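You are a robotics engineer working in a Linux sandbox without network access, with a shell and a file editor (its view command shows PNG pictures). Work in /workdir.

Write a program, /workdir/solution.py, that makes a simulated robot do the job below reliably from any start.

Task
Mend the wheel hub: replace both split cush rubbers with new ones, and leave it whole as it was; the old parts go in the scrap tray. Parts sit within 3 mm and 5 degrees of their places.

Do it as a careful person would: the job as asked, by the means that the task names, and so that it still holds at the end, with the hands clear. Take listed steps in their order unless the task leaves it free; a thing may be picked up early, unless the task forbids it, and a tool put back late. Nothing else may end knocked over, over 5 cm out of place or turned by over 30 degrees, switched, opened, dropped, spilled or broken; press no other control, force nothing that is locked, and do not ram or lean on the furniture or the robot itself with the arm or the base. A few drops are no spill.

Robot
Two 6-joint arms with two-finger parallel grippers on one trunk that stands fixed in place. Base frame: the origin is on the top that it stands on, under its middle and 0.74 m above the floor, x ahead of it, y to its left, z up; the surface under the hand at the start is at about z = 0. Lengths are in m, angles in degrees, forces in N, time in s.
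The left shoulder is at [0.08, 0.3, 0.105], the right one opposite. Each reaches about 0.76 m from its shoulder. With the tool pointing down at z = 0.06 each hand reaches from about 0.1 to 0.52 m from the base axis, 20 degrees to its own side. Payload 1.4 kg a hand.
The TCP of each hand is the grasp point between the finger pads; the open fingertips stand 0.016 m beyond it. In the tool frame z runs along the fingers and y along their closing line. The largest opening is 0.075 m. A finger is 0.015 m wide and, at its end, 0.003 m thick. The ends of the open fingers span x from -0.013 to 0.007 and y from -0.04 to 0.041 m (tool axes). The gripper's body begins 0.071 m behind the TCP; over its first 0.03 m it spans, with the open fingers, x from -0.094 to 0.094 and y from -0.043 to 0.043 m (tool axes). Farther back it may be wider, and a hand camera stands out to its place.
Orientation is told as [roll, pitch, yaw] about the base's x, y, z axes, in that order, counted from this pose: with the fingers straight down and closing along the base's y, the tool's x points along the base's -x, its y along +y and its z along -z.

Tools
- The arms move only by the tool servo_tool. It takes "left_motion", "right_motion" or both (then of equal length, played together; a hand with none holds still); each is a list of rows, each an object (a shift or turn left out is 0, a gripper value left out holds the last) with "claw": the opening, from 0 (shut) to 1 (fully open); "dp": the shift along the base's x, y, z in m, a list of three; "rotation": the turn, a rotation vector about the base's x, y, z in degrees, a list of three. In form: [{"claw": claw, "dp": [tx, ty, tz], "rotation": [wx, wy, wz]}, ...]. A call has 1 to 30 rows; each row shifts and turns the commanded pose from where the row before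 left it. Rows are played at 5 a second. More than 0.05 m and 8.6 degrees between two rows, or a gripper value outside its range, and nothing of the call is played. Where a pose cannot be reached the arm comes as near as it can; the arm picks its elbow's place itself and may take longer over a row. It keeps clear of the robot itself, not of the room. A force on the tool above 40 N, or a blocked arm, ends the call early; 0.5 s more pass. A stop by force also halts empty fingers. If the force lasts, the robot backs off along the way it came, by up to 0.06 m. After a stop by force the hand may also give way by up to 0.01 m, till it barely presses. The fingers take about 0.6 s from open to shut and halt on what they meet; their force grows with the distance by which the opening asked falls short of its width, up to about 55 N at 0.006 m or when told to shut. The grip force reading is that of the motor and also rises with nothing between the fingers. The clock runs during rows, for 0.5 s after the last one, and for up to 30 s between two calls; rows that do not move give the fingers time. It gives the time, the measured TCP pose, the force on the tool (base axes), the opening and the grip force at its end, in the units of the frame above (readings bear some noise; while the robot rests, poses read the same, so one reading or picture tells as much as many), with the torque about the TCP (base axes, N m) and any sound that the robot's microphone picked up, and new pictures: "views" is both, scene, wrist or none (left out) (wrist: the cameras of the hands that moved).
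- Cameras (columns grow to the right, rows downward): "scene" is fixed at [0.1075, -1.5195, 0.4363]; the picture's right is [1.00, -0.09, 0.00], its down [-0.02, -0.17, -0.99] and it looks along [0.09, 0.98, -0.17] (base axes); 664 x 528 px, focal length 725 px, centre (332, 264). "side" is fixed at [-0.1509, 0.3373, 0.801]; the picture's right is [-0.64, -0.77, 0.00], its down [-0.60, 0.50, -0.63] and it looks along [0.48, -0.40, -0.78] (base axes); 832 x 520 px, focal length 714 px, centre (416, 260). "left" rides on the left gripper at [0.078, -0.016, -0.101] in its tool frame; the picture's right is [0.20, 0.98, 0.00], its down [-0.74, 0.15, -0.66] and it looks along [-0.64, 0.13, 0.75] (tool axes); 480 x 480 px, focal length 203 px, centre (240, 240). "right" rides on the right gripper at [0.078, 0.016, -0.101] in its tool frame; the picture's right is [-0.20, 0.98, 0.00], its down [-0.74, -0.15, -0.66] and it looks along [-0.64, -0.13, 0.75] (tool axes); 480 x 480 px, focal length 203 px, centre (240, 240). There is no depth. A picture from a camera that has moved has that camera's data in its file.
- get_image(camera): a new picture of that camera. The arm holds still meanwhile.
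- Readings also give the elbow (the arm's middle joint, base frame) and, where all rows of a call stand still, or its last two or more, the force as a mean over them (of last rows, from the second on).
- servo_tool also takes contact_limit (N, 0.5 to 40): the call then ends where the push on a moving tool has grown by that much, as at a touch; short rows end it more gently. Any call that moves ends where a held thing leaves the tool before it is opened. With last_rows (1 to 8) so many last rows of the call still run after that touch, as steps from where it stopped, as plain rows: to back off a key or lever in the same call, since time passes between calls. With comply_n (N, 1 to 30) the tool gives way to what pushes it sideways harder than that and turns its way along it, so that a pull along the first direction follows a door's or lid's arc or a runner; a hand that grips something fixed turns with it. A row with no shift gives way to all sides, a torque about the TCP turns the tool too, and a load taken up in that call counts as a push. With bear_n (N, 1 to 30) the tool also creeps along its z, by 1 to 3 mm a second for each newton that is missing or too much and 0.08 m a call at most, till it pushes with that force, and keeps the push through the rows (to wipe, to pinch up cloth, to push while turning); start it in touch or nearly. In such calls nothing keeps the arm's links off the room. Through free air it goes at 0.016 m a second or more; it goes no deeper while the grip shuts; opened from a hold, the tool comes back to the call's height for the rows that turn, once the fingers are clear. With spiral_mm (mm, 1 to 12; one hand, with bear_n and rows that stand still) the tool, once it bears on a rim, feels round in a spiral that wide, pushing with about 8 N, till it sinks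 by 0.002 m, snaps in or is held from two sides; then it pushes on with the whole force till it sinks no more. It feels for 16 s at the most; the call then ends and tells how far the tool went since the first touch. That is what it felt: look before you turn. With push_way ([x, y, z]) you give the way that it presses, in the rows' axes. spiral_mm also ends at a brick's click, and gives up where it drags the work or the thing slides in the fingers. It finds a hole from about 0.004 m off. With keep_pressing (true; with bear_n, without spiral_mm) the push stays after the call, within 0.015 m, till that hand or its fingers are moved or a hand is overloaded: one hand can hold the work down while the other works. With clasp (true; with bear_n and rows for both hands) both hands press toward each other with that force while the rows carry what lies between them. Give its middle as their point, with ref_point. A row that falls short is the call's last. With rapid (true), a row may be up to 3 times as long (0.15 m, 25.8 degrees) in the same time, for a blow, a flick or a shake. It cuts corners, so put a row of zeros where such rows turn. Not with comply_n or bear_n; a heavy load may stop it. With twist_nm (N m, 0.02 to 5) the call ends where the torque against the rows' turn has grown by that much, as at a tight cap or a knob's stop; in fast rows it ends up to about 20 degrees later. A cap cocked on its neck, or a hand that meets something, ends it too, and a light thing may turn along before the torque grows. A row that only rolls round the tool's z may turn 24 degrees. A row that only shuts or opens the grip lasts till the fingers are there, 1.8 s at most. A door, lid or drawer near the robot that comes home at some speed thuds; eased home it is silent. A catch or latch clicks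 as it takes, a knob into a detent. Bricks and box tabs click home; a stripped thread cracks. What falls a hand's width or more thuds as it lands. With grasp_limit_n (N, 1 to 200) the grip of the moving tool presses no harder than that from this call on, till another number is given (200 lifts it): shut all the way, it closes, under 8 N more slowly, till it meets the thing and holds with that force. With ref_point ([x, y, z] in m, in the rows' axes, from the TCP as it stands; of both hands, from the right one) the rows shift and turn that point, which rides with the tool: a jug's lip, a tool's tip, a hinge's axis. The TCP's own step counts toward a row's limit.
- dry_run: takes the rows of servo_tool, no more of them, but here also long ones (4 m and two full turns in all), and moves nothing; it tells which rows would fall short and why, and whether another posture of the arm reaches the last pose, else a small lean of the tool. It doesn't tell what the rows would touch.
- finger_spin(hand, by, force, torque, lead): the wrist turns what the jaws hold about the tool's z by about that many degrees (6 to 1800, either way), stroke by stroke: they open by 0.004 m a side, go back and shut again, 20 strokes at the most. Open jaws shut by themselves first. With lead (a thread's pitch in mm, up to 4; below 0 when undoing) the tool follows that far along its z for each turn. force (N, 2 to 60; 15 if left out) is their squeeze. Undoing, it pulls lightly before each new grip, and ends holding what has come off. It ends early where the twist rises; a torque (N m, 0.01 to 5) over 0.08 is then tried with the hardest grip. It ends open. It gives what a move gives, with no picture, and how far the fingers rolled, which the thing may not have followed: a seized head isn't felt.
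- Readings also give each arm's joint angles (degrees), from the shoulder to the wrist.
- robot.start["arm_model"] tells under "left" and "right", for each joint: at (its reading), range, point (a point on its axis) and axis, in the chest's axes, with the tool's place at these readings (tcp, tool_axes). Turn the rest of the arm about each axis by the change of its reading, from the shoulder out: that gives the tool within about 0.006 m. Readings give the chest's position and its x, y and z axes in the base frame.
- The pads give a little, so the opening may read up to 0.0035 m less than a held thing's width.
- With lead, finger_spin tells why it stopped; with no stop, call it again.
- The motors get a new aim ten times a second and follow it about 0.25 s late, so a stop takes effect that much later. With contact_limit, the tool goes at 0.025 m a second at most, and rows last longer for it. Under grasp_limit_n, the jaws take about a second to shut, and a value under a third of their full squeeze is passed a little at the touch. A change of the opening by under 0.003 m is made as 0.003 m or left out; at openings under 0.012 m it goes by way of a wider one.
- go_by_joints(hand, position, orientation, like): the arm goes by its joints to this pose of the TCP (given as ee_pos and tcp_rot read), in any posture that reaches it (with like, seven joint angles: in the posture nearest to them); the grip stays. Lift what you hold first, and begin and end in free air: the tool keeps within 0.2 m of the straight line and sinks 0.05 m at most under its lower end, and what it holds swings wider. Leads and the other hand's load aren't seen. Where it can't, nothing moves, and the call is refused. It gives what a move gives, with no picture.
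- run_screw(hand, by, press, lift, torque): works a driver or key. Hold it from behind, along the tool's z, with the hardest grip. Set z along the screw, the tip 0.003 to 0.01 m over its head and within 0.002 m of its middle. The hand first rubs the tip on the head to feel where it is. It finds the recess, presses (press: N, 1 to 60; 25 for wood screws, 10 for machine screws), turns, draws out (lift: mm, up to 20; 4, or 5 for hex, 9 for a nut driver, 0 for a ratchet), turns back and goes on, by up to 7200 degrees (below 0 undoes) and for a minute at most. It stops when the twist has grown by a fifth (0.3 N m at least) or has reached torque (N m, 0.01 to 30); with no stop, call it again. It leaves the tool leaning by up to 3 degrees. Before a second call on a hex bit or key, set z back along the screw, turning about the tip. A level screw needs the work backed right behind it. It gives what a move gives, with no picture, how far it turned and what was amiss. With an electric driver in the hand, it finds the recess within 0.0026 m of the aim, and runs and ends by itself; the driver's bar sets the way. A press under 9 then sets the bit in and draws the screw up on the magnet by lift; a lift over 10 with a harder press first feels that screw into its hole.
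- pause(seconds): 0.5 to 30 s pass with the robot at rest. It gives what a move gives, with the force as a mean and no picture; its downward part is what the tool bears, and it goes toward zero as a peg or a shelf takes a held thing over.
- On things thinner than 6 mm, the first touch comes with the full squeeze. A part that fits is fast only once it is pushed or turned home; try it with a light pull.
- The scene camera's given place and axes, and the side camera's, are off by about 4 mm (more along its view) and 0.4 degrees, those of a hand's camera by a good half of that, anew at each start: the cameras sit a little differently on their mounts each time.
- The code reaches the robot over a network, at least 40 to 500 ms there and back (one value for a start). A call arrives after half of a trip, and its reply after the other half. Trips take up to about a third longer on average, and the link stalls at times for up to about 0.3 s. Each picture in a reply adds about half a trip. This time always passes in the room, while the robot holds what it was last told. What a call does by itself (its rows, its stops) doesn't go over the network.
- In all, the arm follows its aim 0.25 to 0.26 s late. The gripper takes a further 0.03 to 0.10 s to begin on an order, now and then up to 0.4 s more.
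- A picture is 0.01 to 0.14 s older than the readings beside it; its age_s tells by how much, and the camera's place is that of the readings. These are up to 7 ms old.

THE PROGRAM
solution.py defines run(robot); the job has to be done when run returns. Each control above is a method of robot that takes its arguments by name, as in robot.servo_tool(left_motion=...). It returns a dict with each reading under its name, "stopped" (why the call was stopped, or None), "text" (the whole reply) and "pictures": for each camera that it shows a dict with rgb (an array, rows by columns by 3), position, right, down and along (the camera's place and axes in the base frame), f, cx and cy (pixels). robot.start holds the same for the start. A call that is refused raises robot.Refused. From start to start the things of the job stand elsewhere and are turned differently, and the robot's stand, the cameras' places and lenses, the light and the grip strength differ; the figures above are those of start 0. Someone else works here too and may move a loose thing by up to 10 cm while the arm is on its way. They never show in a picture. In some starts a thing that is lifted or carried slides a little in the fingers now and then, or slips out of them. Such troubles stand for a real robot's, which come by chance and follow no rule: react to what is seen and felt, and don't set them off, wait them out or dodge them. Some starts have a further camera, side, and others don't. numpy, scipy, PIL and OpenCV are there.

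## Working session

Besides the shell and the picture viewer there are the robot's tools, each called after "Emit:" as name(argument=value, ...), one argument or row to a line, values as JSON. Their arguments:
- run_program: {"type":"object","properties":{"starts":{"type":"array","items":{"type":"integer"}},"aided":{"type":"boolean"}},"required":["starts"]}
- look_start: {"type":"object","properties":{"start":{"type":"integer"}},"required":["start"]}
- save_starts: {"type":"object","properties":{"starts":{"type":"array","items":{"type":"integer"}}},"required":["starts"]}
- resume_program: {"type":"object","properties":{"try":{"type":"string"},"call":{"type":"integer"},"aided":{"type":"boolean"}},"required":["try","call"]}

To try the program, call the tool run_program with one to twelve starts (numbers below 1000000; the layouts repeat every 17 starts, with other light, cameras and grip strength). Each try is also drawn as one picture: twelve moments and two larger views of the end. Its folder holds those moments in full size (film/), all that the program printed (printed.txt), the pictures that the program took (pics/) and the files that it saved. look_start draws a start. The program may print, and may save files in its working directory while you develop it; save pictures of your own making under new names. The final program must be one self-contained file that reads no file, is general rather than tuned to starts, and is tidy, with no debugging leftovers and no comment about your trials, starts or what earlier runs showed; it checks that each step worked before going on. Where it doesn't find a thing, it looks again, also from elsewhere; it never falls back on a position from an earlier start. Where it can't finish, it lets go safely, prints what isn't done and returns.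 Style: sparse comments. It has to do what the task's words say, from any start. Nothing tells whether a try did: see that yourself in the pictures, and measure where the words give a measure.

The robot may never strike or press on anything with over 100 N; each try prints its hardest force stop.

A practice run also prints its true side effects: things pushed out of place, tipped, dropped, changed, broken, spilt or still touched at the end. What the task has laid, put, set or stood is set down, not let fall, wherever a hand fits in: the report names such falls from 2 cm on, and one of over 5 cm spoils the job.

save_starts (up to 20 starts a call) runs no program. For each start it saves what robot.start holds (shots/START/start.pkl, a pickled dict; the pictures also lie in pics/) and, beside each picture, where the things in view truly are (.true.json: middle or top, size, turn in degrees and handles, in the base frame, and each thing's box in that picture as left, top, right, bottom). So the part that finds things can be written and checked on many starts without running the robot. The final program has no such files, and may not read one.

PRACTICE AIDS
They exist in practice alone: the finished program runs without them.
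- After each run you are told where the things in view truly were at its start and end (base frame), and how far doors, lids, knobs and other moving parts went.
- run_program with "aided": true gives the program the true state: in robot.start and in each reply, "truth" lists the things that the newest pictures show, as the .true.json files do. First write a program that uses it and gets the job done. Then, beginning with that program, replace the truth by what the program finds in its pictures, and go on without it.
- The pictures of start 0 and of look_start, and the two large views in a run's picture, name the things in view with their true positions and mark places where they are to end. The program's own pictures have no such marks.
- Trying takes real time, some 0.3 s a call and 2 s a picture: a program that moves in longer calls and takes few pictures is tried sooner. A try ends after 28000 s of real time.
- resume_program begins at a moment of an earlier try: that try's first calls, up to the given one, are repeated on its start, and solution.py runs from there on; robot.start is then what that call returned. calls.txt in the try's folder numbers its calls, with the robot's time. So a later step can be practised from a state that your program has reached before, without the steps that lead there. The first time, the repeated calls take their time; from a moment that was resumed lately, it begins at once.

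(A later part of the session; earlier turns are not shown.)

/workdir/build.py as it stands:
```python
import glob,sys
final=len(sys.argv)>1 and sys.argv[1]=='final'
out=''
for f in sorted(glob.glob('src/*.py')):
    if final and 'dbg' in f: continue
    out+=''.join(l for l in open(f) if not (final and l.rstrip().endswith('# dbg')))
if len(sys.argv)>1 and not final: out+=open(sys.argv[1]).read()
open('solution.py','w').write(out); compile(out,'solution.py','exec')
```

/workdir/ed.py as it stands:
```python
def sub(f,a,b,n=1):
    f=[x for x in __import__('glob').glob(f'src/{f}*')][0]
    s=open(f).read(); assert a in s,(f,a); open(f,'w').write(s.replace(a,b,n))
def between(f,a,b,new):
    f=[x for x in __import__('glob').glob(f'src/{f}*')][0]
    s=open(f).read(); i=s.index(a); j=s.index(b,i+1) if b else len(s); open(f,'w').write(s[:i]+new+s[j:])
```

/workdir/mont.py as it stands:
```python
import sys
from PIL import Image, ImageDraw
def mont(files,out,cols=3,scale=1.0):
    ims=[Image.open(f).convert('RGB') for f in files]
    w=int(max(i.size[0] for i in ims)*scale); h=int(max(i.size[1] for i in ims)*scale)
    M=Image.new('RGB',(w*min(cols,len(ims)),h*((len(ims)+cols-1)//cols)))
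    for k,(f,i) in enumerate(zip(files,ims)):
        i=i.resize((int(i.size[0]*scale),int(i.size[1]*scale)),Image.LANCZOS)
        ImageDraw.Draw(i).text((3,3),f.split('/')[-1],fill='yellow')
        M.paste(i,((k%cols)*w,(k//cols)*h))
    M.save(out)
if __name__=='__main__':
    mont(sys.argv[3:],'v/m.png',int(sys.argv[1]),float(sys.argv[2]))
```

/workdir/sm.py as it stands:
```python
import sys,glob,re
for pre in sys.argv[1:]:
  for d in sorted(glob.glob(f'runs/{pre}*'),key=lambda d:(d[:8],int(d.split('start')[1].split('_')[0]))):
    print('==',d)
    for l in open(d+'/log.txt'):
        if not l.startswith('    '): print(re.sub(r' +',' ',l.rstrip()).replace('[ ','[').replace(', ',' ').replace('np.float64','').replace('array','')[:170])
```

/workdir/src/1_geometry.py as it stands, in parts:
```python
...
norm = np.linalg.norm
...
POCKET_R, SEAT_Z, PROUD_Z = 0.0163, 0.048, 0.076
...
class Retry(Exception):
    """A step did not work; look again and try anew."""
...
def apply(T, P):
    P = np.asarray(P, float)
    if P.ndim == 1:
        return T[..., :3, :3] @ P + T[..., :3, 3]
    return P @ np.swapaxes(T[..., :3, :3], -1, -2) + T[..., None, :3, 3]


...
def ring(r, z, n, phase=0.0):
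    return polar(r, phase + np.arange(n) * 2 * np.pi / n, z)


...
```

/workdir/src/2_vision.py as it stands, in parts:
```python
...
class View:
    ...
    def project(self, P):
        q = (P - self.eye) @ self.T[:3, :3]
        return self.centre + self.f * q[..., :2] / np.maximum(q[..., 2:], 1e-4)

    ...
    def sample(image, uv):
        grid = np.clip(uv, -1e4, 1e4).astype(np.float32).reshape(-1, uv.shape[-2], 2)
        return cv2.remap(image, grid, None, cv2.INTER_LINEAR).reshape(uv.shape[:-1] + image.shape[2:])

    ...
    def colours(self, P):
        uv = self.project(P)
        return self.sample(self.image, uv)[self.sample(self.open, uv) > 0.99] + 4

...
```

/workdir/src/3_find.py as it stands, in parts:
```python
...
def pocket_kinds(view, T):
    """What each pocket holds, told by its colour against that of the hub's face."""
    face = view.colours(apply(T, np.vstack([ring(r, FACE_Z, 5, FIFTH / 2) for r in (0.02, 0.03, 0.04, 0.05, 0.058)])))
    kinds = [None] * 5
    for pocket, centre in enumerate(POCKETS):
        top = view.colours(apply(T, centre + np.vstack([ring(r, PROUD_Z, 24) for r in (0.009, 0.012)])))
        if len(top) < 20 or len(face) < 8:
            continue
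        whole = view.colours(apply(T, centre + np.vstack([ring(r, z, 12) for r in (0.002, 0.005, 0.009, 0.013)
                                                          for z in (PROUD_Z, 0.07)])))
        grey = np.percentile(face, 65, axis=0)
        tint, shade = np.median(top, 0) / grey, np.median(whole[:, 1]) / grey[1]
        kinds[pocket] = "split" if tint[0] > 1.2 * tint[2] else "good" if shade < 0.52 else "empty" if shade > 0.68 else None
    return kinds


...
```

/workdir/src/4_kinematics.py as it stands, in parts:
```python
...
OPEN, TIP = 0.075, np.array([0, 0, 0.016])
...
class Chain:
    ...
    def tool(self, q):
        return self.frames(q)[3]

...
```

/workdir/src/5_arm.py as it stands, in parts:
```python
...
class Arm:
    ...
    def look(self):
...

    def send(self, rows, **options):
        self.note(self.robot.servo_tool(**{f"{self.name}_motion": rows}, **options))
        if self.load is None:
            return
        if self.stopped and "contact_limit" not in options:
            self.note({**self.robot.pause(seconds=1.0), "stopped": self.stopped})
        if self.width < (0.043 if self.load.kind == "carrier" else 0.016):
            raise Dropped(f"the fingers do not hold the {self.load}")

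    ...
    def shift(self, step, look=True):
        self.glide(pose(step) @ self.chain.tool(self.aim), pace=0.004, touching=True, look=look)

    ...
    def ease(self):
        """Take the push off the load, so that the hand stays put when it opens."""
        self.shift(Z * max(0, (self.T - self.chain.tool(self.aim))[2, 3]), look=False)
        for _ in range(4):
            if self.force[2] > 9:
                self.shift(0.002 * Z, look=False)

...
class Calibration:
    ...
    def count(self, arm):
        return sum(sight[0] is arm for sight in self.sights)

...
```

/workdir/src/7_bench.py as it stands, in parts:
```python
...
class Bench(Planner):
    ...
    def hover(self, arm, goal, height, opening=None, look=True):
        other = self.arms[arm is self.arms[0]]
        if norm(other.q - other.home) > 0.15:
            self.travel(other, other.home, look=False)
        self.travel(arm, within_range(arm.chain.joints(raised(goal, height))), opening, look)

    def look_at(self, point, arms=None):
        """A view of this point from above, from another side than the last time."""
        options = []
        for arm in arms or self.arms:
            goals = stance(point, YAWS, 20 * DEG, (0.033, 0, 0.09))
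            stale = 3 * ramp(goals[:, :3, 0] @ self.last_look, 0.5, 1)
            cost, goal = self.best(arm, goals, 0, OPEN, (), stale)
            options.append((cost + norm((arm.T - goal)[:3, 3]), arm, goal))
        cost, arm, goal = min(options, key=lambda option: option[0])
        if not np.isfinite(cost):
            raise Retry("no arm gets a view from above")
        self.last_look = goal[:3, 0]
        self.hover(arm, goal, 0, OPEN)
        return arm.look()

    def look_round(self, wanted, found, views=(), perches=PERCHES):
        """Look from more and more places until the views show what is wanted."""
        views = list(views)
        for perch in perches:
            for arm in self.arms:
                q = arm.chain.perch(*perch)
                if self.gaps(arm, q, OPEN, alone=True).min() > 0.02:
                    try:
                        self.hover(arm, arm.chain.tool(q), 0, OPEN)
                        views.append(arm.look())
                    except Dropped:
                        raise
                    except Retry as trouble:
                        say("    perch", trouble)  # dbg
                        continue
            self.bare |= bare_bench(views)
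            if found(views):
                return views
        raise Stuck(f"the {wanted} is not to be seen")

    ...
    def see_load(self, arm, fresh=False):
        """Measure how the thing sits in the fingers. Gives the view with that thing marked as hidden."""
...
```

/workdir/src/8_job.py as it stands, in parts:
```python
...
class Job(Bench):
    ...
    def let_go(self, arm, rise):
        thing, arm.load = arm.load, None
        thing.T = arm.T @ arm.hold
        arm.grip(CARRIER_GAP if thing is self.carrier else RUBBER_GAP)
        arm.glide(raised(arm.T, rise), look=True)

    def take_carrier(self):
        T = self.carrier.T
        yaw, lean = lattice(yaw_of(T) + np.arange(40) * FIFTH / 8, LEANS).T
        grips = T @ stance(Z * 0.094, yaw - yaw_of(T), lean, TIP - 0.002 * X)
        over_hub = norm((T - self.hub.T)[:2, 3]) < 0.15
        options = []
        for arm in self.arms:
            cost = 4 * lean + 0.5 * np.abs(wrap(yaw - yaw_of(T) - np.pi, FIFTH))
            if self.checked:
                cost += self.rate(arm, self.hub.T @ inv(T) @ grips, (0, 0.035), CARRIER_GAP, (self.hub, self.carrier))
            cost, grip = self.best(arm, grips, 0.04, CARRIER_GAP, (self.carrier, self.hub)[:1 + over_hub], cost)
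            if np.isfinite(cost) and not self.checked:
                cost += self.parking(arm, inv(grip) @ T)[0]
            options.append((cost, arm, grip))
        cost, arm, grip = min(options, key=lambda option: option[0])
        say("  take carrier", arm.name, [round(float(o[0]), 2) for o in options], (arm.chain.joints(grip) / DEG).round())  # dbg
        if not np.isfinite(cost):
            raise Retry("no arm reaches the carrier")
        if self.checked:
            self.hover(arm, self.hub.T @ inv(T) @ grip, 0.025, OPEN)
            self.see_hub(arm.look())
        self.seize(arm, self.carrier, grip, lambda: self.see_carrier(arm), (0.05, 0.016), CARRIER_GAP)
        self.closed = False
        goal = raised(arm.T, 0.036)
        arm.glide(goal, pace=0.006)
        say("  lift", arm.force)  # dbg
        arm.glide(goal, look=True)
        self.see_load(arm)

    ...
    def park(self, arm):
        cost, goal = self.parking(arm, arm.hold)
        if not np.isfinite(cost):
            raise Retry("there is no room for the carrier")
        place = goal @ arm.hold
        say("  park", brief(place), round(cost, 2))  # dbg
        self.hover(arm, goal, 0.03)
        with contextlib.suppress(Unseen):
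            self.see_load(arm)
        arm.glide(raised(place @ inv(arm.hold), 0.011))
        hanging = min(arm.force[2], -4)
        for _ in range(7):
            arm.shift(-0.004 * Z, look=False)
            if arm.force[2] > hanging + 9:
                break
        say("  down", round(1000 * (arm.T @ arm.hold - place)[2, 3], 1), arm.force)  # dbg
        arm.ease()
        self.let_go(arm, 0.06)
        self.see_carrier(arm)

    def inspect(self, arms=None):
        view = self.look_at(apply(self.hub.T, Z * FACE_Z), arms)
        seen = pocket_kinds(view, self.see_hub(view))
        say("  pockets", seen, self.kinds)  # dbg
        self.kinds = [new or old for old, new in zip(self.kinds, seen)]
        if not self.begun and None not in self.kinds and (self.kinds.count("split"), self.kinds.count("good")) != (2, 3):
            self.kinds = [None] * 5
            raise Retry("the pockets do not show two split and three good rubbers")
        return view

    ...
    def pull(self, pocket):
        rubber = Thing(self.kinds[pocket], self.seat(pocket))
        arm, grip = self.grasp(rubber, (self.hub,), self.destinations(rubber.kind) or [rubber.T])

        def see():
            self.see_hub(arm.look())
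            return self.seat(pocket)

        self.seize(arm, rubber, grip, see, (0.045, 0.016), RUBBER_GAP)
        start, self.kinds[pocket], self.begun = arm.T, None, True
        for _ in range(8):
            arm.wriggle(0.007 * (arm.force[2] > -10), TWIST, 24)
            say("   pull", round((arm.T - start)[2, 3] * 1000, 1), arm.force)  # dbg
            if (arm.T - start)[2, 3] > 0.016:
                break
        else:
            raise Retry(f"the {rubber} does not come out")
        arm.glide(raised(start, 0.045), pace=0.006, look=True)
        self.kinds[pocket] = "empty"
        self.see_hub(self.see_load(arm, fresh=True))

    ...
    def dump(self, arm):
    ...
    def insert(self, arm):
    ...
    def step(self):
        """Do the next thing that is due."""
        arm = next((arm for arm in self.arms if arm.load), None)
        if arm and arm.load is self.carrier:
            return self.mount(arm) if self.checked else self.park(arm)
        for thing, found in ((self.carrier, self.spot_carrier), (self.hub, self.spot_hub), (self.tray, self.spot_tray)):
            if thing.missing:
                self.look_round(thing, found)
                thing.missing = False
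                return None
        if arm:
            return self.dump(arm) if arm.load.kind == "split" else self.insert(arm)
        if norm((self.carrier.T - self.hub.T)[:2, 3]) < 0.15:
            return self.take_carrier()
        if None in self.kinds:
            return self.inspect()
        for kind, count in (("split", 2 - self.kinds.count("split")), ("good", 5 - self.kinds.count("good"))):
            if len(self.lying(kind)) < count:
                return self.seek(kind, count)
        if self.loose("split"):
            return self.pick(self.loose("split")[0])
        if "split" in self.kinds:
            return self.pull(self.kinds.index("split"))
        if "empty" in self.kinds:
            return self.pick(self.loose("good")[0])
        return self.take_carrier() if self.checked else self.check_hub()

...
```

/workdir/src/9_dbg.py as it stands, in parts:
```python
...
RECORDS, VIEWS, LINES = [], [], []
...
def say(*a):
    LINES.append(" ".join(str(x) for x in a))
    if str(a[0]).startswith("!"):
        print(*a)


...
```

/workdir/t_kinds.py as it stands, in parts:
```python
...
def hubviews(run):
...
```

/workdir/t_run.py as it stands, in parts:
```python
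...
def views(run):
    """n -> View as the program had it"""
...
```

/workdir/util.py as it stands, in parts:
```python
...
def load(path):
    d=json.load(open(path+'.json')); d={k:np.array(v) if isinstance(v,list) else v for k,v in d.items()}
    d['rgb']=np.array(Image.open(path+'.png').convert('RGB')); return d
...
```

```bash
cd /workdir; python3 sm.py 021_start37 | tail -32; echo; python3 sm.py 021_start32 | sed -n '/grasp good/,$p' | head -50; grep -c slid runs/021*/log.txt
```

```text
 park [138. -100. -56.] rot [-0. 0. -44.3] 0.88
 down 0.2 [0.4 -3.8 10.6]
 pockets ['good' 'split' 'good' 'split' 'good'] [None None None None None]
 grasp split rubber left 1.04 lean 0 [51. 23. 87. 68. 89. -67.]
 pull 5.4 [-1.9 3.2 -5.8]
 pull 15.3 [-1.9 2.9 -1.4]
 pull 22.4 [0.2 0.7 0. ]
 in tray [(([0.362 0.192]) (0.75))] [0.3609 0.1926 0.0178]
 grasp split rubber left 1.52 lean 0 [64. 25. 84. 68. 89. -84.]
 pull 5.7 [-0.9 2.6 -3.3]
 pull 14.3 [-1.4 1.9 -0.6]
 pull 20.8 [1.1 -1.1 0.5]
 in tray [(([0.362 0.26 ]) (0.86)) (([0.362 0.192]) (0.81))] [0.3611 0.2609 0.0178]
 grasp good rubber left 0.17 lean 0 [53. -3. 128. 52. 89. 5.]
 insert 1 0.13 0
 line 61 [0.7 -0.2 20.1] true z 20 tilt 1
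 entry 62 [-0.7 -0.3 9.6] true z 10 tilt 1 [-0.6 0. 1.2]
 push 64 5.8 [2.6 -4.7 6.6] true z 6 tilt 1
 push 65 1.9 [0. 0. 5.8] true z 2 tilt 1
 push 66 0.7 [-0.8 -2.5 12.3] true z 1 tilt 1
 push 67 0.3 [0.3 -2.9 19.2] true z 0 tilt 2
 seat error 0.0
 grasp good rubber right 0.81 lean 0 [81. 30. 87. 64. 90. 71.]
 pockets ['good' 'good' 'good' 'good' 'good'] ['good' 'good' 'good' 'empty' 'good']
 trace Traceback (most recent call last):
 File "solution.py" line 1595 in run
 File "solution.py" line 1557 in work
 File "solution.py" line 1526 in step
 File "solution.py" line 1430 in insert
ValueError: min() iterable argument is empty

 set aside [350. -159.3 31.8] rot [46.6 -173.7 -0. ] 0.5

 grasp good rubber left 0.53 lean 0 [70. -5. 129. 54. 87. -90.]
 insert 1 0.17 0
 line 61 [0.3 1. 21.9] true z 23 tilt 0
 entry 62 [-0.3 -0.6 9.7] true z 10 tilt 0 [-2.3 0.6 1.3]
 push 64 5.9 [-2.2 2.1 3. ] true z 7 tilt 0
 push 65 2.0 [-1.8 -0.5 3.8] true z 3 tilt 1
 push 66 1.1 [-1.6 -0.6 11.8] true z 2 tilt 1
 push 67 -0.2 [-1. -3.9 19.5] true z 0 tilt 1
 push 68 -0.5 [-1.4 -4.8 22.5] true z 0 tilt 1
 seat error 0.1
 grasp good rubber left 0.29 lean 0 [21. -14. 138. 56. 87. 21.]
 insert 3 0.27 0
 line 82 [0.1 -0.2 21.8] true z 22 tilt 0
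 entry 83 [-4.2 -0.4 13.7] true z 14 tilt 0 [-2.6 0.7 10.3]
! 86 the rubber does not go into its pocket
 insert 3 0.23 0
 line 89 [1.3 -0.2 20.6] true z 21 tilt 0
 line 90 [-0.4 0.6 18.6] true z 19 tilt 0
 entry 91 [-0.4 -1.5 7.7] true z 8 tilt 1 [-0.1 -1.7 2.5]
 push 93 3.5 [0.8 -1.6 2.3] true z 4 tilt 1
 push 94 -0.2 [1. -3.1 6. ] true z 0 tilt 1
 push 95 -0.0 [-0.5 -2.5 13.8] true z 0 tilt 1
 push 96 -0.0 [-2. 0.1 20.9] true z 0 tilt 1
 seat error 0.4
 pockets ['good' 'good' 'good' 'good' 'good'] ['good' 'good' 'good' 'good' 'good']
 seat errors [(0.4) (0.2) (0.4) (0.3) (0.1)]
 take carrier left [0.56 1.36] [77. 27. 85. 58. 87. 0.]
 lift [-0.4 -0.3 -8.3]
 mount 0 12.4 [-2. 1.8 -8.1]
 push 114 6.8 [-1. 0.3 -6. ] true [0.31 0.05 0.088] tilt 0
 push 115 2.5 [0.3 0.3 -6.6] true [0.31 0.05 0.083] tilt 0
 push 116 0.5 [3.9 -3.2 4.4] true [0.31 0.05 0.082] tilt 0
 push 117 0.2 [2.2 -1.8 6.9] true [0.31 0.05 0.082] tilt 0
 carrier [0. 0.9 90.3] rot [0.1 0.2 0.2]
runs/021_start23/log.txt:0
runs/021_start24/log.txt:0
runs/021_start32/log.txt:0
runs/021_start33/log.txt:0
runs/021_start34/log.txt:0
runs/021_start35/log.txt:0
runs/021_start36/log.txt:0
runs/021_start37/log.txt:0
runs/021_start38/log.txt:0
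runs/021_start39/log.txt:0
runs/021_start40/log.txt:0
runs/021_start41/log.txt:0
```

```bash
cd /workdir && ls runs/021_start37/o07*; cat t_kinds.py; python3 - <<'E'
import cv2,glob
f=sorted(glob.glob('runs/021_start37/o07*right.jpg'))[0]; print(f)
cv2.imwrite('v/m.png',cv2.imread(f)[100:700,150:800])
E
```

```text
runs/021_start37/o070_left.jpg
runs/021_start37/o072_right.jpg
runs/021_start37/o073_right.jpg
runs/021_start37/o074_right.jpg
runs/021_start37/o077_right.jpg
runs/021_start37/o078_right.jpg
import sys,glob,pickle,numpy as np, solution as S, t_run
from multiprocessing import Pool
S.say=lambda *a:None
def hubviews(run):
    out=[]
    for n,v in t_run.views(run).items():
        tr=v.truth or []
        hub=[t for t in tr if t['name']=='wheel hub']; car=[t for t in tr if t['name']=='sprocket carrier']
        if not hub or (car and np.hypot(*(np.array(car[0]['centre'])-hub[0]['centre'])[:2])<0.15): continue
        T=S.upright(hub[0]['centre'],0,(hub[0]['yaw']+90)*S.DEG)
        if v.share(S.apply(T,S.ring(.06,.06,24)))<0.5 or S.norm(v.eye-T[:3,3])>0.35: continue
        kinds=[];ok=True
        for c in S.POCKETS:
            p=S.apply(T,c+S.Z*.062); k='empty'
            for t in tr:
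                if 'cush' in t['name'] and S.norm((t['centre']-p)[:2])<.02 and t['centre'][2]<.15:
                    k=('split' if 'split' in t['name'] else 'good') if abs(t['centre'][2]-.062)<.003 else None
            kinds.append(k)
        T,_=S.search([v],T,S.HUB_DISC,(.008,.008,0,0,0,0),S.Z*S.FACE_Z)
        T,q=S.track(v,T,lambda e:S.hub_edges(e,kinds),S.Z*S.FACE_Z,(9,7,5,4,3,2,2),(0.01,0.03))
        if q>.8: out.append((run,n,v,T,kinds))
    return out
def feats(run):
    rows=[]
    for run,n,v,T,kinds in hubviews(run):
        def px(P):
            uv=v.project(S.apply(T,P)); ok=v.sample(v.open,uv)>.99
            return v.sample(v.image,uv)[ok]+4,ok.mean()
        face,_=px(np.vstack([S.ring(r,S.FACE_Z,5,S.FIFTH/2) for r in (.025,.035,.046,.057)]+[S.ring(.02,S.FACE_Z,12)]))
        face=np.percentile(face,65,axis=0)
        for c,k in zip(S.POCKETS,kinds):
            if k is None: continue
            top,sh=px(c+np.vstack([S.ring(r,S.PROUD_Z,24) for r in (.009,.012)]))
            al,_=px(c+np.vstack([S.ring(r,z,24) for r in (.002,.005,.009,.013) for z in (S.PROUD_Z,.07)]))
            if sh<.3: continue
            t=np.median(top,0)/face
            rows.append((run,n,k,sh,np.log(t[0]/t[2]),t[1],np.percentile(al[:,1],15)/face[1],np.percentile(al[:,1],50)/face[1]))
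    return rows
if __name__=='__main__':
    runs=[r for p in sys.argv[1:] for r in glob.glob(f'runs/{p}*')]
    rows=sum(Pool(8).map(feats,runs),[])
    for k in ('good','split','empty'):
        A=np.array([r[3:] for r in rows if r[2]==k]); print(k,len(A)); print(np.percentile(A,[0,2,50,98,100],axis=0).round(2))
runs/021_start37/o072_right.jpg
```

View /workdir/v/m.png

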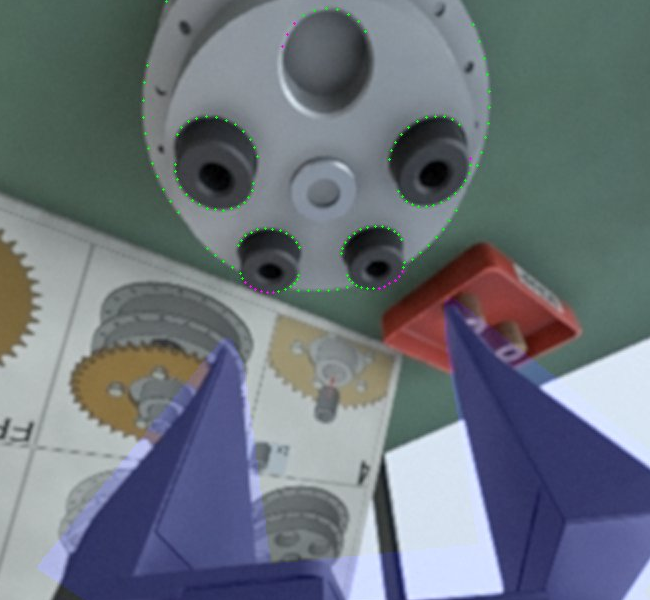

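```bash
cd /workdir && cat > t_kinds2.py <<'E'
import sys,glob,pickle,numpy as np, solution as S, t_run
from t_kinds import hubviews
from multiprocessing import Pool
np.set_printoptions(linewidth=200,suppress=True,precision=2)
def feats(run):
    rows=[]
    for run,n,v,T,kinds in hubviews(run):
        def px(P):
            uv=v.project(S.apply(T,P)); ok=v.sample(v.open,uv)>.99
            return v.sample(v.image,uv)[ok]+4,ok.mean()
        face,_=px(np.vstack([S.ring(r,S.FACE_Z,5,S.FIFTH/2) for r in (0.02, 0.03, 0.04, 0.05, 0.058)]))
        if len(face)<8: continue
        face=np.percentile(face,65,axis=0)
        held=v.width<0.03
        for c,k in zip(S.POCKETS,kinds):
            if k is None: continue
            top,sh=px(c+np.vstack([S.ring(r,S.PROUD_Z,24) for r in (.009,.012)]))
            bore,sb=px(c+np.vstack([S.ring(r,S.PROUD_Z,12) for r in (.0015,.0035)]))
            al,_=px(c+np.vstack([S.ring(r,z,12) for r in (.002,.005,.009,.013) for z in (S.PROUD_Z,.07)]))
            if sh<.42 or sb<.5: continue
            t=np.median(top,0)/face; b=np.percentile(bore[:,1],30)
            rows.append((run,n,k,held,np.log(t[0]/t[2]),t[1],np.median(al[:,1])/face[1],b/face[1],b/np.median(top[:,1]),S.norm(v.eye-S.apply(T,c+S.Z*.07))))
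    return rows
if __name__=='__main__':
    runs=[r for p in sys.argv[1:] for r in glob.glob(f'runs/{p}*')]
    rows=sum(Pool(2).map(feats,runs),[]); pickle.dump(rows,open('v/kinds.pkl','wb'))
    print('tint top/face whole bore/face bore/top dist')
    for k in ('good','split','empty'):
        A=np.array([r[4:] for r in rows if r[2]==k and not r[3]]); print(k,len(A)); print(np.percentile(A,[0,1,50,99,100],axis=0).round(2))
E
time python3 t_kinds2.py 019 020 021 013 014
```

```text
tint top/face whole bore/face bore/top dist
good 1267
[[-0.14  0.22  0.12  0.03  0.05  0.12]
 [-0.1   0.26  0.17  0.03  0.07  0.13]
 [-0.02  0.37  0.29  0.06  0.16  0.19]
 [ 0.07  0.55  0.42  0.31  0.75  0.33]
 [ 0.1   0.69  0.51  0.35  0.87  0.35]]
split 321
[[0.3  0.53 0.2  0.04 0.06 0.13]
 [0.32 0.57 0.3  0.05 0.07 0.13]
 [0.4  0.84 0.67 0.26 0.34 0.17]
 [0.47 1.04 0.93 0.67 0.71 0.31]
 [0.48 1.05 0.95 0.72 0.77 0.32]]
empty 171
[[-0.13  0.35  0.37  0.3   0.34  0.13]
 [-0.1   0.38  0.41  0.33  0.4   0.13]
 [ 0.    0.96  0.73  0.72  0.91  0.2 ]
 [ 0.71  1.19  1.21  1.23  2.14  0.33]
 [ 0.79  1.4   1.32  1.55  2.33  0.33]]
real	0m51.728s
user	1m35.040s
sys	0m3.585s
```

```bash
cd /workdir && python3 - <<'E'
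import pickle,numpy as np
np.set_printoptions(linewidth=200,suppress=True,precision=2)
rows=pickle.load(open('v/kinds.pkl','rb'))
for k in ('good','split','empty'):
    A=np.array([r[4:] for r in rows if r[2]==k and not r[3] and r[-1]<0.215]); print(k,len(A)); print(np.percentile(A,[0,1,50,99,100],axis=0).round(2))
for r in rows:
    if not r[3] and r[-1]<.215 and (r[2]=='good' and r[7]>.2 or r[2]=='empty' and (r[7]<.42 or r[4]>.12)): print(r[:3],np.array(r[4:]))
E
```

```text
good 1048
[[-0.14  0.22  0.12  0.03  0.05  0.12]
 [-0.11  0.26  0.16  0.03  0.07  0.13]
 [-0.02  0.37  0.27  0.05  0.15  0.18]
 [ 0.07  0.5   0.37  0.19  0.58  0.21]
 [ 0.1   0.69  0.41  0.22  0.69  0.21]]
split 282
[[0.3  0.53 0.2  0.04 0.06 0.13]
 [0.32 0.57 0.29 0.05 0.07 0.13]
 [0.4  0.84 0.68 0.29 0.35 0.17]
 [0.47 1.04 0.94 0.66 0.69 0.21]
 [0.48 1.04 0.95 0.72 0.77 0.21]]
empty 102
[[-0.13  0.45  0.37  0.3   0.34  0.13]
 [-0.11  0.46  0.39  0.31  0.39  0.13]
 [ 0.    1.01  0.67  0.64  0.63  0.18]
 [ 0.24  1.16  1.04  1.11  1.48  0.21]
 [ 0.73  1.17  1.04  1.13  2.02  0.21]]
('runs/019_start17', 57, 'empty') [0.03 0.59 0.39 0.3  0.51 0.19]
('runs/019_start14', 38, 'empty') [0.73 0.61 0.6  0.5  0.82 0.21]
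('runs/019_start14', 67, 'empty') [0.24 0.45 0.57 0.9  2.02 0.21]
('runs/019_start13', 51, 'empty') [0.03 0.9  0.37 0.31 0.34 0.2 ]
('runs/019_start16', 47, 'good') [-0.04  0.34  0.32  0.22  0.65  0.18]
('runs/019_start12', 21, 'good') [0.02 0.35 0.31 0.21 0.6  0.19]
('runs/020_start17', 26, 'good') [-0.01  0.36  0.34  0.2   0.56  0.2 ]
('runs/020_start26', 55, 'empty') [0.02 0.73 0.51 0.36 0.49 0.17]
('runs/020_start27', 38, 'empty') [-0.03  0.88  0.5   0.36  0.41  0.21]
('runs/020_start25', 64, 'empty') [-0.03  0.88  0.51  0.36  0.41  0.2 ]
('runs/020_start25', 95, 'empty') [-0.09  0.77  0.52  0.41  0.53  0.19]
('runs/020_start22', 26, 'good') [-0.09  0.33  0.32  0.22  0.65  0.14]
('runs/021_start37', 72, 'empty') [0.   0.66 0.51 0.33 0.5  0.17]
('runs/021_start33', 38, 'empty') [0.   1.01 0.52 0.42 0.41 0.18]
('runs/021_start38', 39, 'empty') [-0.01  0.98  0.56  0.4   0.41  0.18]
('runs/013_start2', 21, 'good') [0.02 0.35 0.31 0.2  0.58 0.19]
('runs/013_start5', 28, 'good') [-0.02  0.32  0.3   0.22  0.69  0.2 ]
('runs/014_start6', 53, 'good') [-0.04  0.33  0.32  0.22  0.66  0.2 ]
('runs/014_start8', 43, 'empty') [-0.04  0.85  0.56  0.39  0.46  0.2 ]
('runs/014_start9', 51, 'empty') [-0.06  0.74  0.43  0.34  0.46  0.18]
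('runs/014_start10', 36, 'empty') [-0.03  0.88  0.49  0.34  0.39  0.21]
('runs/014_start10', 37, 'empty') [-0.05  0.81  0.54  0.4   0.5   0.18]
```

```bash
cd /workdir && python3 - <<'E'
import pickle,numpy as np
np.set_printoptions(linewidth=200,suppress=True,precision=2)
rows=pickle.load(open('v/kinds.pkl','rb'))
for lim in (0.215,0.26,0.4):
  for k in ('good','empty'):
    A=np.array([r[4:] for r in rows if r[2]==k and r[-1]<lim]); 
    print(lim,k,len(A),np.percentile(np.sqrt(A[:,1]*A[:,3]),[0,1,5,50,95,99,100]),np.percentile((A[:,1]*A[:,3]*A[:,2])**(1/3),[0,1,5,50,95,99,100]))
E
python3 mont.py 2 0.5 runs/019_start14/o038_*.jpg runs/019_start14/o067_*.jpg
```

```text
0.215 good 3136 [0.06 0.08 0.11 0.14 0.22 0.27 0.84] [0.06 0.08 0.13 0.17 0.26 0.29 0.85]
0.215 empty 293 [0.42 0.47 0.51 0.74 1.04 1.1  1.11] [0.41 0.47 0.51 0.7  1.02 1.06 1.08]
0.26 good 3363 [0.06 0.08 0.11 0.15 0.23 0.27 0.84] [0.06 0.08 0.13 0.18 0.26 0.3  0.85]
0.26 empty 356 [0.42 0.47 0.51 0.76 1.04 1.09 1.11] [0.41 0.47 0.51 0.72 1.03 1.06 1.09]
0.4 good 3508 [0.06 0.08 0.11 0.15 0.26 0.37 0.84] [0.06 0.09 0.13 0.18 0.28 0.38 0.85]
0.4 empty 413 [0.29 0.42 0.51 0.79 1.06 1.22 1.47] [0.32 0.42 0.5  0.76 1.04 1.22 1.42]
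```

View /workdir/v/m.png

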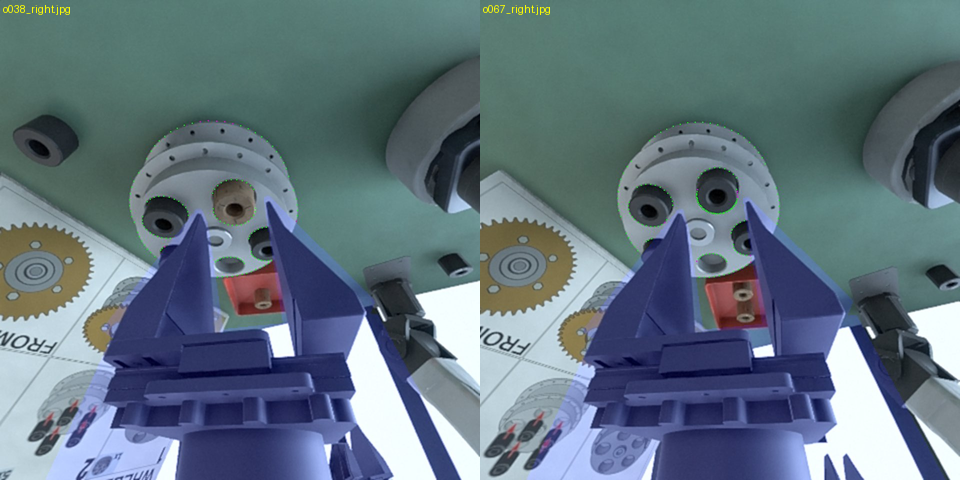

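```bash
cd /workdir && python3 - <<'E'
from ed import *
between('3','''        if len(top) < 20 or len(face) < 8:''','''    return kinds''','''        bore = view.colours(apply(T, centre + np.vstack([ring(r, PROUD_Z, 12) for r in (0.0015, 0.0035)])))
        if len(top) < 20 or len(bore) < 12 or len(face) < 8:
            continue
        grey = np.percentile(face, 65, axis=0)
        red, green, blue = np.median(top, 0) / grey
        shade = np.sqrt(green * np.percentile(bore[:, 1], 30) / grey[1])
        if red < 1.2 * blue:
            kinds[pocket] = "good" if shade < 0.32 else "empty" if shade > 0.39 else None
        elif red < 1.8 * blue:
            kinds[pocket] = "split"
''')
sub('3','''"""What each pocket holds, told by its colour against that of the hub's face."""''','''"""What each pocket holds: split rubbers are tan, good ones black with a blacker bore."""''')
between('8','''        self.kinds = [new or old for old, new in zip(self.kinds, seen)]''','''        return view''','''        known = self.kinds
        self.kinds = [None if old and new and old != new else new or old for old, new in zip(known, seen)]
        if any(old and not new for old, new in zip(known, self.kinds)):
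            raise Retry("a pocket does not show what it should hold")
        if not self.begun and None not in self.kinds and (self.kinds.count("split"), self.kinds.count("good")) != (2, 3):
            self.kinds = [None] * 5
            raise Retry("the pockets do not show two split and three good rubbers")
''')
sub('7','''        self.hover(arm, goal, 0, OPEN)
        return arm.look()
''','''        self.hover(arm, goal, 0, OPEN)
        return self.view(arm)
''')
sub('7','''                        views.append(arm.look())
                    except Dropped''','''                        views.append(self.view(arm))
                    except Dropped''')
sub('7','''    def look_at(self''','''    def view(self, arm):
        return self.see_load(arm) if arm.load else arm.look()

    def look_at(self''')
sub('8','''        if arm:
            return self.dump(arm) if arm.load.kind == "split" else self.insert(arm)
        if norm((self.carrier.T - self.hub.T)[:2, 3]) < 0.15:
            return self.take_carrier()
        if None in self.kinds:
            return self.inspect()
''','''        if not arm and norm((self.carrier.T - self.hub.T)[:2, 3]) < 0.15:
            return self.take_carrier()
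        if None in self.kinds:
            return self.inspect([arm] if arm else None)
        if arm:
            return self.dump(arm) if arm.load.kind == "split" else self.insert(arm)
''')
E
python3 build.py; sed -n '/    def step/,/    def work/p' src/8_job.py
```

```text
    def step(self):
        """Do the next thing that is due."""
        arm = next((arm for arm in self.arms if arm.load), None)
        if arm and arm.load is self.carrier:
            return self.mount(arm) if self.checked else self.park(arm)
        for thing, found in ((self.carrier, self.spot_carrier), (self.hub, self.spot_hub), (self.tray, self.spot_tray)):
            if thing.missing:
                self.look_round(thing, found)
                thing.missing = False
                return None
        if not arm and norm((self.carrier.T - self.hub.T)[:2, 3]) < 0.15:
            return self.take_carrier()
        if None in self.kinds:
            return self.inspect([arm] if arm else None)
        if arm:
            return self.dump(arm) if arm.load.kind == "split" else self.insert(arm)
        for kind, count in (("split", 2 - self.kinds.count("split")), ("good", 5 - self.kinds.count("good"))):
            if len(self.lying(kind)) < count:
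                return self.seek(kind, count)
        if self.loose("split"):
            return self.pick(self.loose("split")[0])
        if "split" in self.kinds:
            return self.pull(self.kinds.index("split"))
        if "empty" in self.kinds:
            return self.pick(self.loose("good")[0])
        return self.take_carrier() if self.checked else self.check_hub()

    def after_drop(self):
        arm = next(arm for arm in self.arms if arm.load)
        thing, arm.load = arm.load, None
        self.checked = False
        if thing is self.carrier:
            thing.missing = True
        else:
            self.things.remove(thing)
        arm.grip(CARRIER_GAP if thing is self.carrier else RUBBER_GAP)
        arm.glide(raised(arm.T, np.clip(0.17 - arm.T[2, 3], 0, 0.05)))

    def work(self):
```

```bash
cd /workdir && python3 - <<'E'
from ed import *
sub('5','''        """Take the push off the load, so that the hand stays put when it opens."""
        self.shift(Z * max(0, (self.T - self.chain.tool(self.aim))[2, 3]), look=False)''','''        """Take the push or pull off the load, so that the hand stays put when it opens."""
        self.shift(Z * (self.T - self.chain.tool(self.aim))[2, 3], look=False)''')
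sub('8','''        else:
            raise Retry(f"the {rubber} does not come out")''','''        else:
            self.leave_in_pocket(arm)
            raise Retry(f"the {rubber} does not come out")''')
sub('8','''        arm.ease()
        self.things.remove(arm.load)
        self.kinds[pocket] = "good"
        self.let_go(arm, 0.03)
''','''        self.leave_in_pocket(arm)
        self.kinds[pocket] = "good"
''')
sub('8','''    def take_carrier(self):''','''    def leave_in_pocket(self, arm):
        arm.ease()
        self.things.remove(arm.load)
        self.let_go(arm, 0.03)

    def take_carrier(self):''')
E
for r in 019_start21 019_start17 014_start7; do echo == $r; grep -n -B7 -A1 "left the\|leaves\|slipped\|no longer" runs/$r/log.txt | grep -v "glide off\|route\|hold \|offsets" | cut -c1-230 | head -24; done
```

```text
== 019_start21
32-      carrier [313.8 -48.5  90.2] rot [ 0.  -0.   0.3] 0.88
34-      share 0.87
35-    [9] t 28.8 right [0.3066, -0.0522, 0.1106] [1.8, -7.9, 34.0] F [2.0, 2.7, 0.7] w 0.0598 0.1  
37-    [10] t 30.2 right [0.3064, -0.0525, 0.1115] [2.1, -8.0, 33.9] F [-0.6, 0.4, 0.5] w 0.0476 51.0  
38:    [11] t 32.4 right [0.3075, -0.0516, 0.1359] [2.1, -8.0, 33.9] F [-1.8, -0.9, -1.8] w 0.0248 50.9 stopped in row 5 (right hand): the held thing left the tool; the commanded pose is now the measured one 
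39:   note 11 stopped in row 5 (right hand): the held thing left the tool; the commanded pose is now the measured one None
40-   SLIDE 11 sprocket carrier [ 8.9  0.9 23.5] tilt 0 0 w 0.0248
41-      TRUTH axle sp [0.31, -0.05, 0.115] -90.0 0
42:    [12] t 34.2 right [0.3076, -0.0516, 0.136] [2.1, -8.0, 33.9] F [-1.9, -2.1, -1.0] w 0.0248 51.4 stopped in row 5 (right hand): the held thing left the tool; the commanded pose is now the measured one 
43:   note 12 stopped in row 5 (right hand): the held thing left the tool; the commanded pose is now the measured one None
44-   SLIDE 12 sprocket carrier [ 9.   1.  23.6] tilt 0 0 w 0.0248
--
83-    [25] t 65.6 right [0.3055, -0.0516, 0.1461] [1.9, -7.4, 33.9] F [0.4, -0.4, -8.9] w 0.0476 51.3  
84-      TRUTH sprocke [0.309, -0.05, 0.116] -90.0 0; axle sp [0.31, -0.049, 0.146] -91.0 0
86-      carrier [312.7 -47.4 124.6] rot [-0.1  0.3 -0. ] 0.83
88-  park [ 330. -260.  -56.] rot [ -0.    0.  -29.2] 0.64
90:    [26] t 68.3 right [0.2875, -0.0792, 0.2262] [3.3, -14.3, 32.6] F [-0.2, 1.4, 0.1] w 0.0 34.7 stopped in row 5 (right hand): the held thing left the tool; the commanded pose is now the measured one 
91:   note 26 stopped in row 5 (right hand): the held thing left the tool; the commanded pose is now the measured one None
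92-   SLIDE 26 sprocket carrier [16.2  9.5 94.9] tilt 0 7 w 0.0
93-      TRUTH cush ru [0.324, -0.094, 0.062] -90.0 1; sprocke [0.298, -0.059, 0.102] -91.0 0; axle sp [0.298, -0.059, 0.132] -91.0 0; split c [0.272, -0.077, 0.062] -90.0 1
94:    [27] t 70.2 right [0.2875, -0.0792, 0.2262] [3.3, -14.3, 32.6] F [0.5, 1.8, -0.3] w 0.0 35.1 stopped in row 5 (right hand): the held thing left the tool; the commanded pose is now the measured one 
95:   note 27 stopped in row 5 (right hand): the held thing left the tool; the commanded pose is now the measured one None
96-   SLIDE 27 sprocket carrier [16.2  9.5 94.9] tilt 0 7 w 0.0
== 019_start17
50-    [14] t 32.8 right [0.3079, -0.0093, 0.1462] [0.7, -13.6, 39.2] F [-1.2, -1.8, -8.2] w 0.0475 55.4  
51-      TRUTH sprocke [0.309, -0.001, 0.117] -90.0 1; axle sp [0.31, -0.001, 0.147] -90.0 1
53-      carrier [311.8   1.4 126.3] rot [-0.   0.4  0.7] 0.85
55-  park [ 250. -196.  -56.] rot [ 0. -0. -9.] 0.64
57:    [15] t 36.1 right [0.2472, -0.1998, 0.108] [1.0, -15.7, 29.2] F [0.2, 0.4, 2.0] w 0.0 26.6 stopped in row 12 (right hand): the held thing left the tool; the commanded pose is now the measured one 
58:   note 15 stopped in row 12 (right hand): the held thing left the tool; the commanded pose is now the measured one None
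59-   SLIDE 15 sprocket carrier [ 25.6 -18.5  49.3] tilt 0 1 w 0.0
60-      TRUTH cush ru [0.356, 0.0, 0.062] -90.0 0; cush ru [0.324, -0.044, 0.062] -90.0 0; sprocke [0.253, -0.214, 0.026] -99.0 0; axle sp [0.305, -0.26, 0.047] 20.0 90; split c [0.324, 0.044, 0.062] -90.0 0
61:    [16] t 37.7 right [0.2472, -0.1999, 0.108] [1.0, -15.7, 29.2] F [0.2, 1.6, 0.3] w 0.0 26.7 stopped in row 12 (right hand): the held thing left the tool; the commanded pose is now the measured one 
62:   note 16 stopped in row 12 (right hand): the held thing left the tool; the commanded pose is now the measured one None
63-   SLIDE 16 sprocket carrier [ 25.6 -18.4  49.3] tilt 0 1 w 0.0
== 014_start7
351-      share 0.87
352-    [94] t 188.3 right [0.2319, -0.2427, 0.0535] [-0.3, -6.1, -18.7] F [0.4, -0.1, 0.1] w 0.0598 0.2  
354-    [95] t 189.3 right [0.2313, -0.2442, 0.0535] [-0.5, -5.8, -18.4] F [-0.8, 0.6, 0.4] w 0.0598 0.1  
356-    [96] t 190.4 right [0.2312, -0.2445, 0.0534] [-0.6, -5.8, -18.3] F [0.0, 1.2, -0.5] w 0.0476 52.0  
357:    [97] t 192.8 right [0.2318, -0.2437, 0.0884] [-0.5, -5.8, -18.1] F [1.7, 0.3, -1.0] w 0.0163 0.0 stopped in row 8 (right hand): the held thing left the tool; the commanded pose is now the measured one 
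358:   note 97 stopped in row 8 (right hand): the held thing left the tool; the commanded pose is now the measured one None
359-      TRUTH sprocke [0.228, -0.256, 0.026] -146.0 0; axle sp [0.227, -0.257, 0.056] -146.0 0
360:    [98] t 194.3 right [0.2319, -0.2437, 0.0883] [-0.6, -5.8, -18.2] F [0.3, -0.5, -0.4] w 0.0 35.1 stopped in row 8 (right hand): the held thing left the tool; the commanded pose is now the measured one 
361:   note 98 stopped in row 8 (right hand): the held thing left the tool; the commanded pose is now the measured one None
```

```bash
cd /workdir && cat >> src/9_dbg.py <<'E'


INJECT, PLAN = [], None


def inject(arm, rows, options):
    """Opens the fingers for a moment during a carry."""
    global PLAN
    if PLAN is None:
        rng = np.random.default_rng(int(abs(sum(arm.robot.start["left_ee_pos"]) + 3 * sum(arm.robot.start["right_tcp_rot"])) * 1e4) + SEED)
        PLAN = [[kind, int(rng.uniform(lo, hi))] for kind, lo, hi in INJECT]
    import inspect
    if arm.load is None or "contact_limit" in options or len(rows) < 4 or any(f.function in ("wriggle", "shift") for f in inspect.stack()[:6]):
        return rows
    for plan in PLAN:
        if plan[0] == arm.load.kind and plan[1] >= 0:
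            k, plan[1] = plan[1], plan[1] - len(rows)
            if k < len(rows):
                k = min(k, 24)
                rows = [dict(r) for r in rows[:k + 3]]
                rows[k]["claw"] = (arm.width + 0.012) / OPEN
                rows += [{"dp": [0, 0, 0]}] * (k + 3 - len(rows)) + [{"claw": 0.039 / OPEN * (plan[0] == "carrier")}, {"dp": [0, 0, 0]}]
                say("! inject", len(RECORDS) - 1, plan[0], [f.function for f in inspect.stack()[3:7]], k)
                options["views"] = "wrist"
                break
    return rows


SEED = 0
E
python3 - <<'E'
from ed import *
sub('5','''    def send(self, rows, **options):
''','''    def send(self, rows, **options):
        rows = inject(self, rows, options)  # dbg
''')
E
cat > e_drop.py <<'E'

INJECT += [("split", 0, 90), ("good", 0, 90)]
E
python3 build.py e_drop.py; python3 - <<'E'
import pickle,re
# rows carried per rubber, from time stamps
for r in ('021_start34','021_start40'):
    R,K=pickle.load(open(f'/workdir/runs/{r}/log.pkl','rb'))
    t=[(x['time'],x[n+'_gripper_width']) for n,x in R]
    print([ (round(b[0]-a[0],1)) for a,b in zip(t,t[1:]) if .02<b[1]<.03])
E
```

```text
[1.3, 5.7, 5.9, 2.0, 3.1, 1.7, 2.1, 1.6, 1.4, 5.7, 5.8, 5.8, 1.9, 3.5, 1.6, 2.3, 1.7, 1.4, 0.9, 2.2, 7.1, 2.1, 1.5, 1.5, 5.8, 1.1, 2.7, 2.7, 2.6, 2.7, 1.7, 1.3, 0.9, 2.2, 4.4, 1.5, 1.5, 5.9, 1.0, 2.7, 2.7, 2.7, 2.7, 1.6]
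[1.1, 5.6, 5.6, 5.6, 1.8, 4.3, 1.4, 2.0, 1.5, 1.2, 5.5, 5.6, 5.6, 1.6, 4.6, 1.5, 2.1, 1.4, 1.1, 0.8, 2.0, 6.4, 1.3, 1.2, 5.7, 0.8, 2.6, 2.5, 2.4, 2.5, 2.4, 1.6, 1.1, 0.8, 2.0, 6.9, 0.9, 1.3, 1.2, 5.7, 0.8, 2.5, 2.4, 2.4, 2.5, 1.4]
```

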